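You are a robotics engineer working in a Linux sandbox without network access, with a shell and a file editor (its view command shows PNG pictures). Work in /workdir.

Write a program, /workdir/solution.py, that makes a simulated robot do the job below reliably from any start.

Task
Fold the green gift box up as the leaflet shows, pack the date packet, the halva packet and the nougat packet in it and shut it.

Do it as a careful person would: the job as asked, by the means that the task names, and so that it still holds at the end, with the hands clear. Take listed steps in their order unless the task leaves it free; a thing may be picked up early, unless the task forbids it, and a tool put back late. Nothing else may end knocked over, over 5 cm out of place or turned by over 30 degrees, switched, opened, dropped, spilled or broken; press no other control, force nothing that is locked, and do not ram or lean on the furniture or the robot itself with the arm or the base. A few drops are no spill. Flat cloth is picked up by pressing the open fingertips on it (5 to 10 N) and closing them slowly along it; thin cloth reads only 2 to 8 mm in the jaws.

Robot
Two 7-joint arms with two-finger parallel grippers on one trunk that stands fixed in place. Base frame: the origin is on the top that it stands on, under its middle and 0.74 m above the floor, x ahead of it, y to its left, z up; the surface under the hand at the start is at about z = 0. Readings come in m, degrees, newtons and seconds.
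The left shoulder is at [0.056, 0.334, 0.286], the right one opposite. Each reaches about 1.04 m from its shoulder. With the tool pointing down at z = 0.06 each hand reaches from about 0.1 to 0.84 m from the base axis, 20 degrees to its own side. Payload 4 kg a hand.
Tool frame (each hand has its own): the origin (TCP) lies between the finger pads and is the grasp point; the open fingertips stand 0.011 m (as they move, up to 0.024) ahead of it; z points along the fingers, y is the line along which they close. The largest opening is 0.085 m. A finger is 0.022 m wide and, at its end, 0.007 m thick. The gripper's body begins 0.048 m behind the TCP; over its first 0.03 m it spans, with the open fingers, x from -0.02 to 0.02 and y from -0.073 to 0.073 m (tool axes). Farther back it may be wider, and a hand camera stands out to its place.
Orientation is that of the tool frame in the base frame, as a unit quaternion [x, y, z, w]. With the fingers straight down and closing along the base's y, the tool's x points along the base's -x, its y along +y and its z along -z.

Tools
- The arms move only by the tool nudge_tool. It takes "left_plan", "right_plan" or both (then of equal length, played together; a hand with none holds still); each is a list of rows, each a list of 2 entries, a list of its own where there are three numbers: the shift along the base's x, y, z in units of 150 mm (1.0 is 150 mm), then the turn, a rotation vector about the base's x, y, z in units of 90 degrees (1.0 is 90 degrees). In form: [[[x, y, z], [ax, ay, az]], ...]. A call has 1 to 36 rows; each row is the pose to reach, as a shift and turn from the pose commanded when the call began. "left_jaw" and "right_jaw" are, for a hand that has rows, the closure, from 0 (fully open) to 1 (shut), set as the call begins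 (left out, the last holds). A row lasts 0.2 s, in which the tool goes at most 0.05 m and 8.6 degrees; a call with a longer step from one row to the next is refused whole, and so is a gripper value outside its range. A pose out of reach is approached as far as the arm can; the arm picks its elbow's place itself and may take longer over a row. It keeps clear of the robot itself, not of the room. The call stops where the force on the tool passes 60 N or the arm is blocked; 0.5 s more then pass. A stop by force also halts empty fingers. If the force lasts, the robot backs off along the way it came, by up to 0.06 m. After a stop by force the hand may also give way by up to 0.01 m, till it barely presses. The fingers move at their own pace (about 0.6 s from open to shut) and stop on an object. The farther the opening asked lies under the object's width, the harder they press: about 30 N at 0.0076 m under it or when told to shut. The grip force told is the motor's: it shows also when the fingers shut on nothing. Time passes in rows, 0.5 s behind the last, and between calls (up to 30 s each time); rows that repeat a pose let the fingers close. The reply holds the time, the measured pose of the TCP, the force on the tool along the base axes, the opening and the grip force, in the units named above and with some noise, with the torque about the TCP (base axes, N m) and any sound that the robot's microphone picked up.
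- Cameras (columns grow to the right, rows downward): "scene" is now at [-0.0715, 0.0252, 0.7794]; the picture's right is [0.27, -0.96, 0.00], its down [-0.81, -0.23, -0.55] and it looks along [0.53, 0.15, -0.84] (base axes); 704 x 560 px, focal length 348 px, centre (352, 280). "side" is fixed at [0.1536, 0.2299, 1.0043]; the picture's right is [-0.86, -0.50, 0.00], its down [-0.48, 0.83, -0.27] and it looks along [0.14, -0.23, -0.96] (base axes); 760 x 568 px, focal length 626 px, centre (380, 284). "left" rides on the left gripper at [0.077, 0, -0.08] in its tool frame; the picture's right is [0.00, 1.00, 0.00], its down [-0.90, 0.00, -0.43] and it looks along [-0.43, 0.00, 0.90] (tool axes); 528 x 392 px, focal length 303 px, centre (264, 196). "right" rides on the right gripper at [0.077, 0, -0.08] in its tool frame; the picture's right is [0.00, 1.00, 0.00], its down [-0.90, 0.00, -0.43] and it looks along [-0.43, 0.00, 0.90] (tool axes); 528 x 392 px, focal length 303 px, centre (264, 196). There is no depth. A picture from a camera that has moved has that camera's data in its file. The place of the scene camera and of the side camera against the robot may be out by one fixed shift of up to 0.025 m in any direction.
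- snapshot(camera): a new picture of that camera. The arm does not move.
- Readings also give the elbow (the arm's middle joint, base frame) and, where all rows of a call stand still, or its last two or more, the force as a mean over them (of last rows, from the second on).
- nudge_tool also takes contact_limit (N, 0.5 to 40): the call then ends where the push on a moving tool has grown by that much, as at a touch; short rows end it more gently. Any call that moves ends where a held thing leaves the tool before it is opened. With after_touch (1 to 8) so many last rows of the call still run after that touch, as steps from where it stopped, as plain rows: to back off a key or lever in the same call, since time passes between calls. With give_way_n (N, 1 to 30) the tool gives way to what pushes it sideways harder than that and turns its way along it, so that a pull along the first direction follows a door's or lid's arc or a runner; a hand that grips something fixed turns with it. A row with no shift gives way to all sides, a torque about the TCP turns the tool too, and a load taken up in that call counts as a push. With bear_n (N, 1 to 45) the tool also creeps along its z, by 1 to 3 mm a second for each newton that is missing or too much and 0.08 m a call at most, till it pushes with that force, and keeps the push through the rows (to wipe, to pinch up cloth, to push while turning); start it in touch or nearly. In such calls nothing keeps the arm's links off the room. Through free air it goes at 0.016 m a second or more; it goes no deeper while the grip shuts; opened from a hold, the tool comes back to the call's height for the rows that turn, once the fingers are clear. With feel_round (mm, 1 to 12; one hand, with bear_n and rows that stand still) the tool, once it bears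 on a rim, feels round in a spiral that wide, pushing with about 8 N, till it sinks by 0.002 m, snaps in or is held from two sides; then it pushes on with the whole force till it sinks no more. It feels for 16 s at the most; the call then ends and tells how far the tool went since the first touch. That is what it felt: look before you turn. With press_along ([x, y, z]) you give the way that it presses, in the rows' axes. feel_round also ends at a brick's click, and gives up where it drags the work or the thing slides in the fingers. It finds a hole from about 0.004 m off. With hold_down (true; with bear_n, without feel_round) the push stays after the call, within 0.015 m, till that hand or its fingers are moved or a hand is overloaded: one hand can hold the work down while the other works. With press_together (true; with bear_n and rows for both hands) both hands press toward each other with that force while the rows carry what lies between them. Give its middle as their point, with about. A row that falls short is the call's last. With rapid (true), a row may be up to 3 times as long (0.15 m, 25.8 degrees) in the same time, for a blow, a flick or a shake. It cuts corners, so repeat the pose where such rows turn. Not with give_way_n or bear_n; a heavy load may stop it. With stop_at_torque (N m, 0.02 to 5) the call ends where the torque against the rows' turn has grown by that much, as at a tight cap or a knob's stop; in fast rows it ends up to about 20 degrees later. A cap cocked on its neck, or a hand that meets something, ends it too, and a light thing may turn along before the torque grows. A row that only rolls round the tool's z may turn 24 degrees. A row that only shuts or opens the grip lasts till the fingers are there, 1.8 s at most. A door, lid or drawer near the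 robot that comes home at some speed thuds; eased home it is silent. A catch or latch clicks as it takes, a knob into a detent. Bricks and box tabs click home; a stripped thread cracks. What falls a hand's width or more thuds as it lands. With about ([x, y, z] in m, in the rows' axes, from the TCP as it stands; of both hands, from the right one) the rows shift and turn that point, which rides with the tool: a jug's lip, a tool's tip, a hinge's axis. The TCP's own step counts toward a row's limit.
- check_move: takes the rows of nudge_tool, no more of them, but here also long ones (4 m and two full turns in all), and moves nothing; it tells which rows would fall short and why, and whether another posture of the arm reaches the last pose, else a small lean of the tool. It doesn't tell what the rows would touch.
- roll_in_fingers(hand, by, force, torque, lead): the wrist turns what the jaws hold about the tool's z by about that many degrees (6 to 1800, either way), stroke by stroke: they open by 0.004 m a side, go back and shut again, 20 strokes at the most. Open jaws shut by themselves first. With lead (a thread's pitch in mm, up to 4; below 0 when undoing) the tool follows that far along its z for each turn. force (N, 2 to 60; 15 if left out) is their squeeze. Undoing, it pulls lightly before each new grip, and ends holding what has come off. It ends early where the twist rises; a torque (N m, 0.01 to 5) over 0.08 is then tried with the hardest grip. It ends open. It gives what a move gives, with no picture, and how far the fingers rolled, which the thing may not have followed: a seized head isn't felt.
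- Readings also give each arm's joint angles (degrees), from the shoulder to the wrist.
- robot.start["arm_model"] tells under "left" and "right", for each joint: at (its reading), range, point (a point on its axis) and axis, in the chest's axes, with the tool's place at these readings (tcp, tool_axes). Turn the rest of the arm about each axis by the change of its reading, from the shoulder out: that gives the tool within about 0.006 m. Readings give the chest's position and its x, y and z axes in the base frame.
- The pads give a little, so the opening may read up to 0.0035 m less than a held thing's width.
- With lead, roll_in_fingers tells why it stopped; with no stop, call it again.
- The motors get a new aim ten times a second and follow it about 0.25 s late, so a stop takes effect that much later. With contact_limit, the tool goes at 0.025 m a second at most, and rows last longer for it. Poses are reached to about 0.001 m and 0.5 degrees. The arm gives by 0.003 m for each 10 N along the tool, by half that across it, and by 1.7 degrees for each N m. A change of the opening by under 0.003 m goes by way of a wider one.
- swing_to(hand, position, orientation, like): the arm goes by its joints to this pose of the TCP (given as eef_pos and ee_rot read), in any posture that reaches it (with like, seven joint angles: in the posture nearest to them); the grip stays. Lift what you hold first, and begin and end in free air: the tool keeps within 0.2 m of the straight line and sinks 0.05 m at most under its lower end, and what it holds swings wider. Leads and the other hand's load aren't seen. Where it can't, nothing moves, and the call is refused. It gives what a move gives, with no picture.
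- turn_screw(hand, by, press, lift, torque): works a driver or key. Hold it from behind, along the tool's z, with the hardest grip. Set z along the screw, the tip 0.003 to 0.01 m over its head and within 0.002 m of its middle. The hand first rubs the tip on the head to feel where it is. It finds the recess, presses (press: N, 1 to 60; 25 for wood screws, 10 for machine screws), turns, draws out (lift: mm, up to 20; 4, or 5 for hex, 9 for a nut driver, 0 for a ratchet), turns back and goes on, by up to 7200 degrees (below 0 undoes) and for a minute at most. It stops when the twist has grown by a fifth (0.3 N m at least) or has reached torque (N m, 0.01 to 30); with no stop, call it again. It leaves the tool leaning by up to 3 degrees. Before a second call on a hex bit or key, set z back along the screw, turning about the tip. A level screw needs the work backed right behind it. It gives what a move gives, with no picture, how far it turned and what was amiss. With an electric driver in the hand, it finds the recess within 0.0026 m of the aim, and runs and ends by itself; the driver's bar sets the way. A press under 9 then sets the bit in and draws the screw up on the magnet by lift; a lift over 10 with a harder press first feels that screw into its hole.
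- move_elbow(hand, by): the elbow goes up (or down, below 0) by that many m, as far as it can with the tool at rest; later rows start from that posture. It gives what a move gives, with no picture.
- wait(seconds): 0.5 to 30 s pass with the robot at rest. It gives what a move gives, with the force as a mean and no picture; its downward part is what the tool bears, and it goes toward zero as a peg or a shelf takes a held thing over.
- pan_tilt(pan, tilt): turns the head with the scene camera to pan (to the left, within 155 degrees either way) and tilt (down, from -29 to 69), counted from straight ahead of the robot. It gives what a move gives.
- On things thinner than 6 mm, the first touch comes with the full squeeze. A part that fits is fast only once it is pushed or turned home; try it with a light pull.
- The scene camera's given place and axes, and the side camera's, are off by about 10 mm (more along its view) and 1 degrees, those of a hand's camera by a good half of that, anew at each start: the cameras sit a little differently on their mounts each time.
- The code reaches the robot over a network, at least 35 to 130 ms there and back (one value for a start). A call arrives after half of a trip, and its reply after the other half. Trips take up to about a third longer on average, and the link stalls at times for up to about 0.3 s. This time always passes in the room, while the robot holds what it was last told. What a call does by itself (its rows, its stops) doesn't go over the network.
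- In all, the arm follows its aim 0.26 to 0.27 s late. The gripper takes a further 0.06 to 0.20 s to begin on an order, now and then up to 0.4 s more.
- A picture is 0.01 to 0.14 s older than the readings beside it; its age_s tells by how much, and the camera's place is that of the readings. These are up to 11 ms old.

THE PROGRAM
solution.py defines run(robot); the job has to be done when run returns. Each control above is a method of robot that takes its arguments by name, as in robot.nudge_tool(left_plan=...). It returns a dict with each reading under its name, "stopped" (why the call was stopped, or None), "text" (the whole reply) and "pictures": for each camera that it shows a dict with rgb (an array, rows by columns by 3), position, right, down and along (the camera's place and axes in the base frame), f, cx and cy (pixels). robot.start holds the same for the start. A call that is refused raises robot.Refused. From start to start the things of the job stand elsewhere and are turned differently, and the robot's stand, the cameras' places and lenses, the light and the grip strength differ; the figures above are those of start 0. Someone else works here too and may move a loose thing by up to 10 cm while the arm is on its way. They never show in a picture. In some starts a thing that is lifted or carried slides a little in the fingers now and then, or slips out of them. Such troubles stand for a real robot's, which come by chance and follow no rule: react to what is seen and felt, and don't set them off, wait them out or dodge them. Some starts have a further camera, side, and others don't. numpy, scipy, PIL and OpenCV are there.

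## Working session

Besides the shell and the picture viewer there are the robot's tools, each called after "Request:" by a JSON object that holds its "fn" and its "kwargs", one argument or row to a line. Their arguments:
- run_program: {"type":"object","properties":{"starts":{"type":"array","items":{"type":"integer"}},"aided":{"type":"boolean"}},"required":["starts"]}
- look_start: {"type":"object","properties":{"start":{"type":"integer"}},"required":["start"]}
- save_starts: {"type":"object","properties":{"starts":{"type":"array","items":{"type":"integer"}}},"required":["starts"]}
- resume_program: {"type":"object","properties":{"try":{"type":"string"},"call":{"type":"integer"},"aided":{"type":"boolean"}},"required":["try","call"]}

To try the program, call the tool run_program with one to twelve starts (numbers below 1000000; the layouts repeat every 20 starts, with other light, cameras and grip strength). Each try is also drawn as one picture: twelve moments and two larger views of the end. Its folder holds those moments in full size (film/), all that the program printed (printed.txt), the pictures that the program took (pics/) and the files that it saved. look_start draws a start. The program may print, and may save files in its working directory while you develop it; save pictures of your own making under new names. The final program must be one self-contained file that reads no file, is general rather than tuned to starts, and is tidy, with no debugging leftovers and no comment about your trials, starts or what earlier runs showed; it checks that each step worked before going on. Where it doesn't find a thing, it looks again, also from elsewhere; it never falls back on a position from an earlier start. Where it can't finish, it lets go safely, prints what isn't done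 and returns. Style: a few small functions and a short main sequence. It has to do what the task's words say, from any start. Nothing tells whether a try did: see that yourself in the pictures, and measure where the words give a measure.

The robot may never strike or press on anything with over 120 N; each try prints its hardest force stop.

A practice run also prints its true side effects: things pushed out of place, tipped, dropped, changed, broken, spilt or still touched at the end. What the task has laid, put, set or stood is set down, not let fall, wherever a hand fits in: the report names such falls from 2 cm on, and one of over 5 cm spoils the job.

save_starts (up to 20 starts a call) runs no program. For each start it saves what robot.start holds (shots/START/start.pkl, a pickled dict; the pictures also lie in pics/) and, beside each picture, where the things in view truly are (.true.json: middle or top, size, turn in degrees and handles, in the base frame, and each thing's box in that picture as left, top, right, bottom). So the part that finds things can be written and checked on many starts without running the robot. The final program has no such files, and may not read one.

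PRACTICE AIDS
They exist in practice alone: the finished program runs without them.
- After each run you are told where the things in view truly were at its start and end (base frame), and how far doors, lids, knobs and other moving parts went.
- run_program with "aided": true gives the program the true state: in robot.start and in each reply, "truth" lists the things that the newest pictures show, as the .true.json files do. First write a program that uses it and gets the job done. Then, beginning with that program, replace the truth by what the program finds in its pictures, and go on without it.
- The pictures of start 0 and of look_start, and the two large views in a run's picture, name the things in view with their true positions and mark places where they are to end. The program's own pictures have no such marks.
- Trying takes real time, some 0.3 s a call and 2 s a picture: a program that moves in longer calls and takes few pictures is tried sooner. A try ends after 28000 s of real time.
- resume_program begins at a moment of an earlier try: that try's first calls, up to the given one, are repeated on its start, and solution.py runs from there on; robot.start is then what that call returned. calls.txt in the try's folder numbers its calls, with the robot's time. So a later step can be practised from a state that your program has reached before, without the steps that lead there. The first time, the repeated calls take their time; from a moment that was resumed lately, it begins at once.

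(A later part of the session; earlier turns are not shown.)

View /workdir/v/a.png

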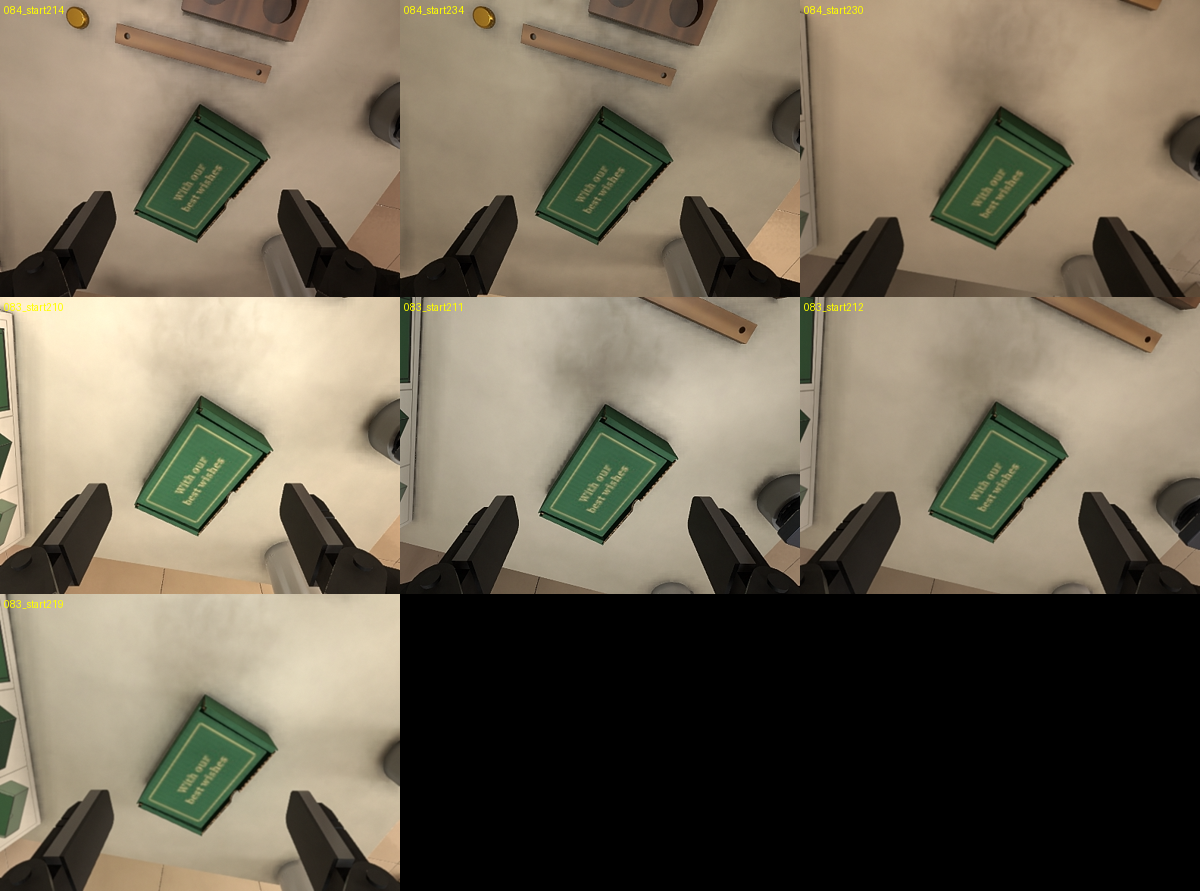

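View /workdir/v/b.png

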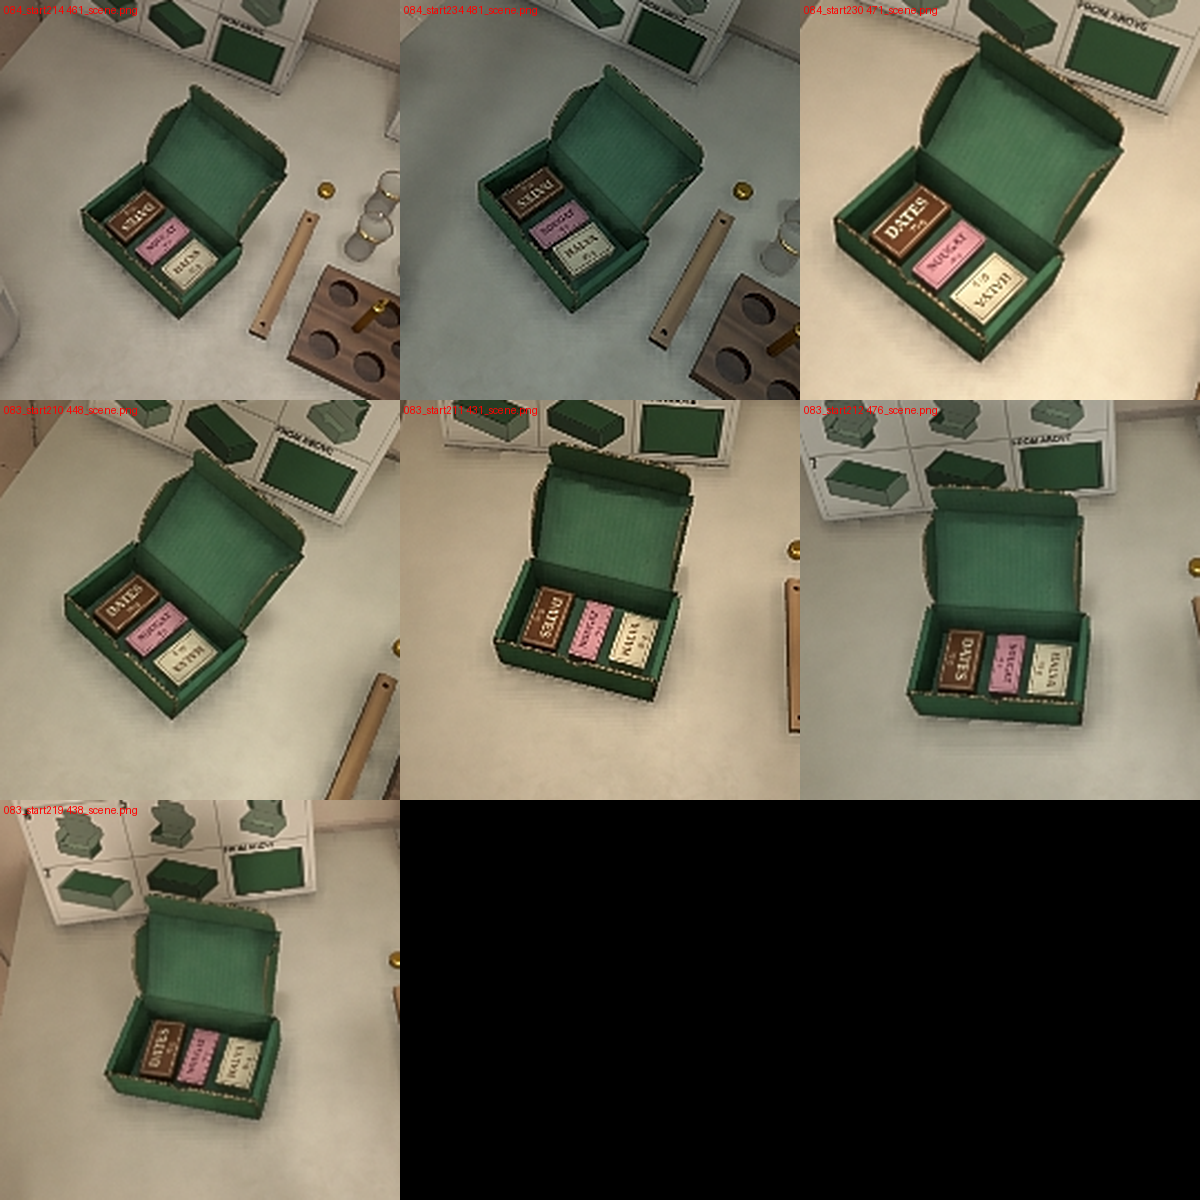

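```bash
cd /workdir; cp solution.py dev/solution_v3.py; md5sum solution.py; cat > solution.py <<'E'
def run(robot):
    print(robot.start['text'][:1500])
    for c in ('scene','right','left','side'):
        try: robot.snapshot(camera=c)
        except Exception as e: print(e)
E
```

```text
5ae557485e67b3520dfbf1dc95c62c38  solution.py
```

Request:
{"fn": "resume_program", "kwargs": {
  "try": "083_start210",
  "call": 46
}}

```text
start 210: the program ran to its end; ended at 117 s after 4 calls; force stops 1, the hardest at 60 N; side effects: gift box is still touched; picture: runs/085_start210/film.png
truly, at the start (base frame, m): green gift box middle [0.25, 0.214, 0.002], turned -110.0 degrees; date packet middle [0.534, 0.384, 0.011], turned 102.0 degrees; green gift box inside top [0.254, 0.212, 0.003], turned -110.0 degrees; halva packet middle [0.413, -0.046, 0.01], turned -104.0 degrees; nougat packet middle [0.153, -0.043, 0.01], turned 163.0 degrees; green gift box right lid wing middle [0.379, 0.053, 0.002], turned to 0.0 degrees (shut 90.0, open 0.0); green gift box right back ear middle [0.291, 0.071, 0.002], turned to 0.0 degrees (shut 90.0, open 0.0); green gift box left inner wall middle [0.314, 0.394, 0.002], turned to 0.0 degrees (shut 90.0, open 0.0); green gift box lid middle [0.414, 0.155, 0.002], turned to -0.0 degrees (shut 90.0, open 0.0); green gift box back wall middle [0.333, 0.184, 0.002], turned to -0.0 degrees (shut 90.0, open 0.0); green gift box tuck flap middle [0.492, 0.128, 0.002], turned to -0.0 degrees (shut 90.0, open 0.0); green gift box left back ear middle [0.372, 0.299, 0.002], turned to 0.0 degrees (shut 90.0, open 0.0); green gift box left wall top middle [0.303, 0.364, 0.002], turned to 0.0 degrees (shut 90.0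, open 0.0); green gift box left lid wing middle [0.452, 0.257, 0.002], turned to 0.0 degrees (shut 90.0, open 0.0); green gift box right outer wall middle [0.207, 0.093, 0.002], turned to -0.0 degrees (shut 90.0, open 0.0); green gift box right wall top middle [0.196, 0.063, 0.002], turned to 0.0 degrees (shut 90.0, open 0.0)
truly, at the end (base frame, m): green gift box middle [0.255, 0.169, 0.002], turned -74.0 degrees; date packet middle [0.534, 0.384, 0.011], turned 102.0 degrees; green gift box inside top [0.259, 0.17, 0.003], turned -74.0 degrees; halva packet middle [0.413, -0.046, 0.01], turned -104.0 degrees; nougat packet middle [0.153, -0.043, 0.01], turned 163.0 degrees; green gift box front wall middle [0.171, 0.145, 0.002], turned to 1.2 degrees (shut 90.0, open 0.0); green gift box back wall middle [0.34, 0.194, 0.002], turned to 0.0 degrees (shut 90.0, open 0.0); green gift box right front ear middle [0.205, 0.029, 0.002], turned to 0.0 degrees (shut 90.0, open 0.0); green gift box left front ear middle [0.138, 0.261, 0.002], turned to 0.0 degrees (shut 90.0, open 0.0); green gift box left outer wall middle [0.22, 0.292, 0.002], turned to 0.2 degrees (shut 90.0, open 0.0); green gift box right outer wall middle [0.291, 0.047, 0.002], turned to 0.2 degrees (shut 90.0, open 0.0); green gift box left back ear middle [0.305, 0.309, 0.002], turned to 0.2 degrees (shut 90.0, open 0.0); green gift box right back ear middle [0.372, 0.077, 0.002], turned to 0.2 degrees (shut 90.0, open 0.0); green gift box lid middle [0.423, 0.217, 0.002], turned to 0.0 degrees (shut 90.0, open 0.0); green gift box left wall top middle [0.211, 0.323, 0.002], turned to -0.0 degrees (shut 90.0, open 0.0); green gift box right wall top middle [0.3, 0.016, 0.002], turned to 0.0 degrees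 (shut 90.0, open 0.0)
truly, parts that move: green gift box right lid wing turns from 90 (shut) to 0 (open) degrees: 0 at the start, 0 to 0 on the way, 0 at the end; green gift box right back ear turns from 90 (shut) to 0 (open) degrees: 0 at the start, 0 to 0.2 on the way, 0.2 at the end; green gift box left inner wall turns from 90 (shut) to 0 (open) degrees: 0 at the start, 0 to 0 on the way, -0 at the end; green gift box lid turns from 90 (shut) to 0 (open) degrees: -0 at the start, -0 to -0 on the way, 0 at the end; green gift box back wall turns from 90 (shut) to 0 (open) degrees: -0 at the start, -0 to -0 on the way, 0 at the end; green gift box tuck flap turns from 90 (shut) to 0 (open) degrees: -0 at the start, -0 to -0 on the way, -0 at the end; green gift box left back ear turns from 90 (shut) to 0 (open) degrees: 0 at the start, 0 to 0.2 on the way, 0.2 at the end; green gift box left wall top turns from 90 (shut) to 0 (open) degrees: 0 at the start, 0 to 0 on the way, -0 at the end
time: 117.1
left_eef_pos: [0.2793, 0.1773, 0.0284]
left_ee_rot: [0.985, 0.14, -0.098, 0.013]
left_ft_force: [-0.4, 0.7, 3.9]
left_wrist_torque: [0.05, 0.0, -0.02]
left_opening: 0.0
left_gripper_force: 20.8
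left_joint angles: [28.1, 33.4, 2.9, 132.4, -22.2, 24.4, -20.7]
left_elbow: [0.2696, 0.2253, 0.638]
right_eef_pos: [0.1296, 0.1323, 0.0179]
right_ee_rot: [-0.14, 0.988, 0.008, 0.066]
right_ft_force: [0.1, -0.1, 0.1]
right_wrist_torque: [-0.02, 0.0, 0.01]
right_opening: 0.085
right_gripper_force: 0.1
right_joint angles: [67.7, 47.4, -28.2, 104.4, 46.9, 39.4, 69.9]
right_elbow: [0.1821, -0.0489, 0.5746]
right joints allow a turn about the tool's z of: [240.0, -120.0]
chest position: [-0.0, 0.0001, 0.2858]
chest axes: [[1.0, 0.0, 0.0], [0.0, 1.0, 0.0], [0.0, 0.0, 1.0]]
head pan, tilt: [28.4, 66.9]
stops so far: 1, the hardest at 60 N
stopped in row 5 (left hand): the force on the tool passed its limit at 60 N (the readings are from after the stop); the commanded pose is now the measured one
```

```bash
cd /workdir; cp dev/solution_v3.py solution.py; ls runs | tail -1; ls runs/085*/pics
```

```text
085_start210
062_scene.json
062_scene.png
063_right.json
063_right.png
064_left.json
064_left.png
065_side.json
065_side.png
```

```bash
cd /workdir; python3 - <<'E'
from PIL import Image
d='runs/085_start210/pics/'
c=Image.new('RGB',(1300,960))
c.paste(Image.open(d+'065_side.png'),(0,0)); c.paste(Image.open(d+'062_scene.png').crop((100,0,640,560)),(760,0)); c.paste(Image.open(d+'063_right.png'),(0,568)); c.paste(Image.open(d+'064_left.png'),(540,568)); c.save('v/a.png')
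E
md5sum solution.py
```

```text
5ae557485e67b3520dfbf1dc95c62c38  solution.py
```

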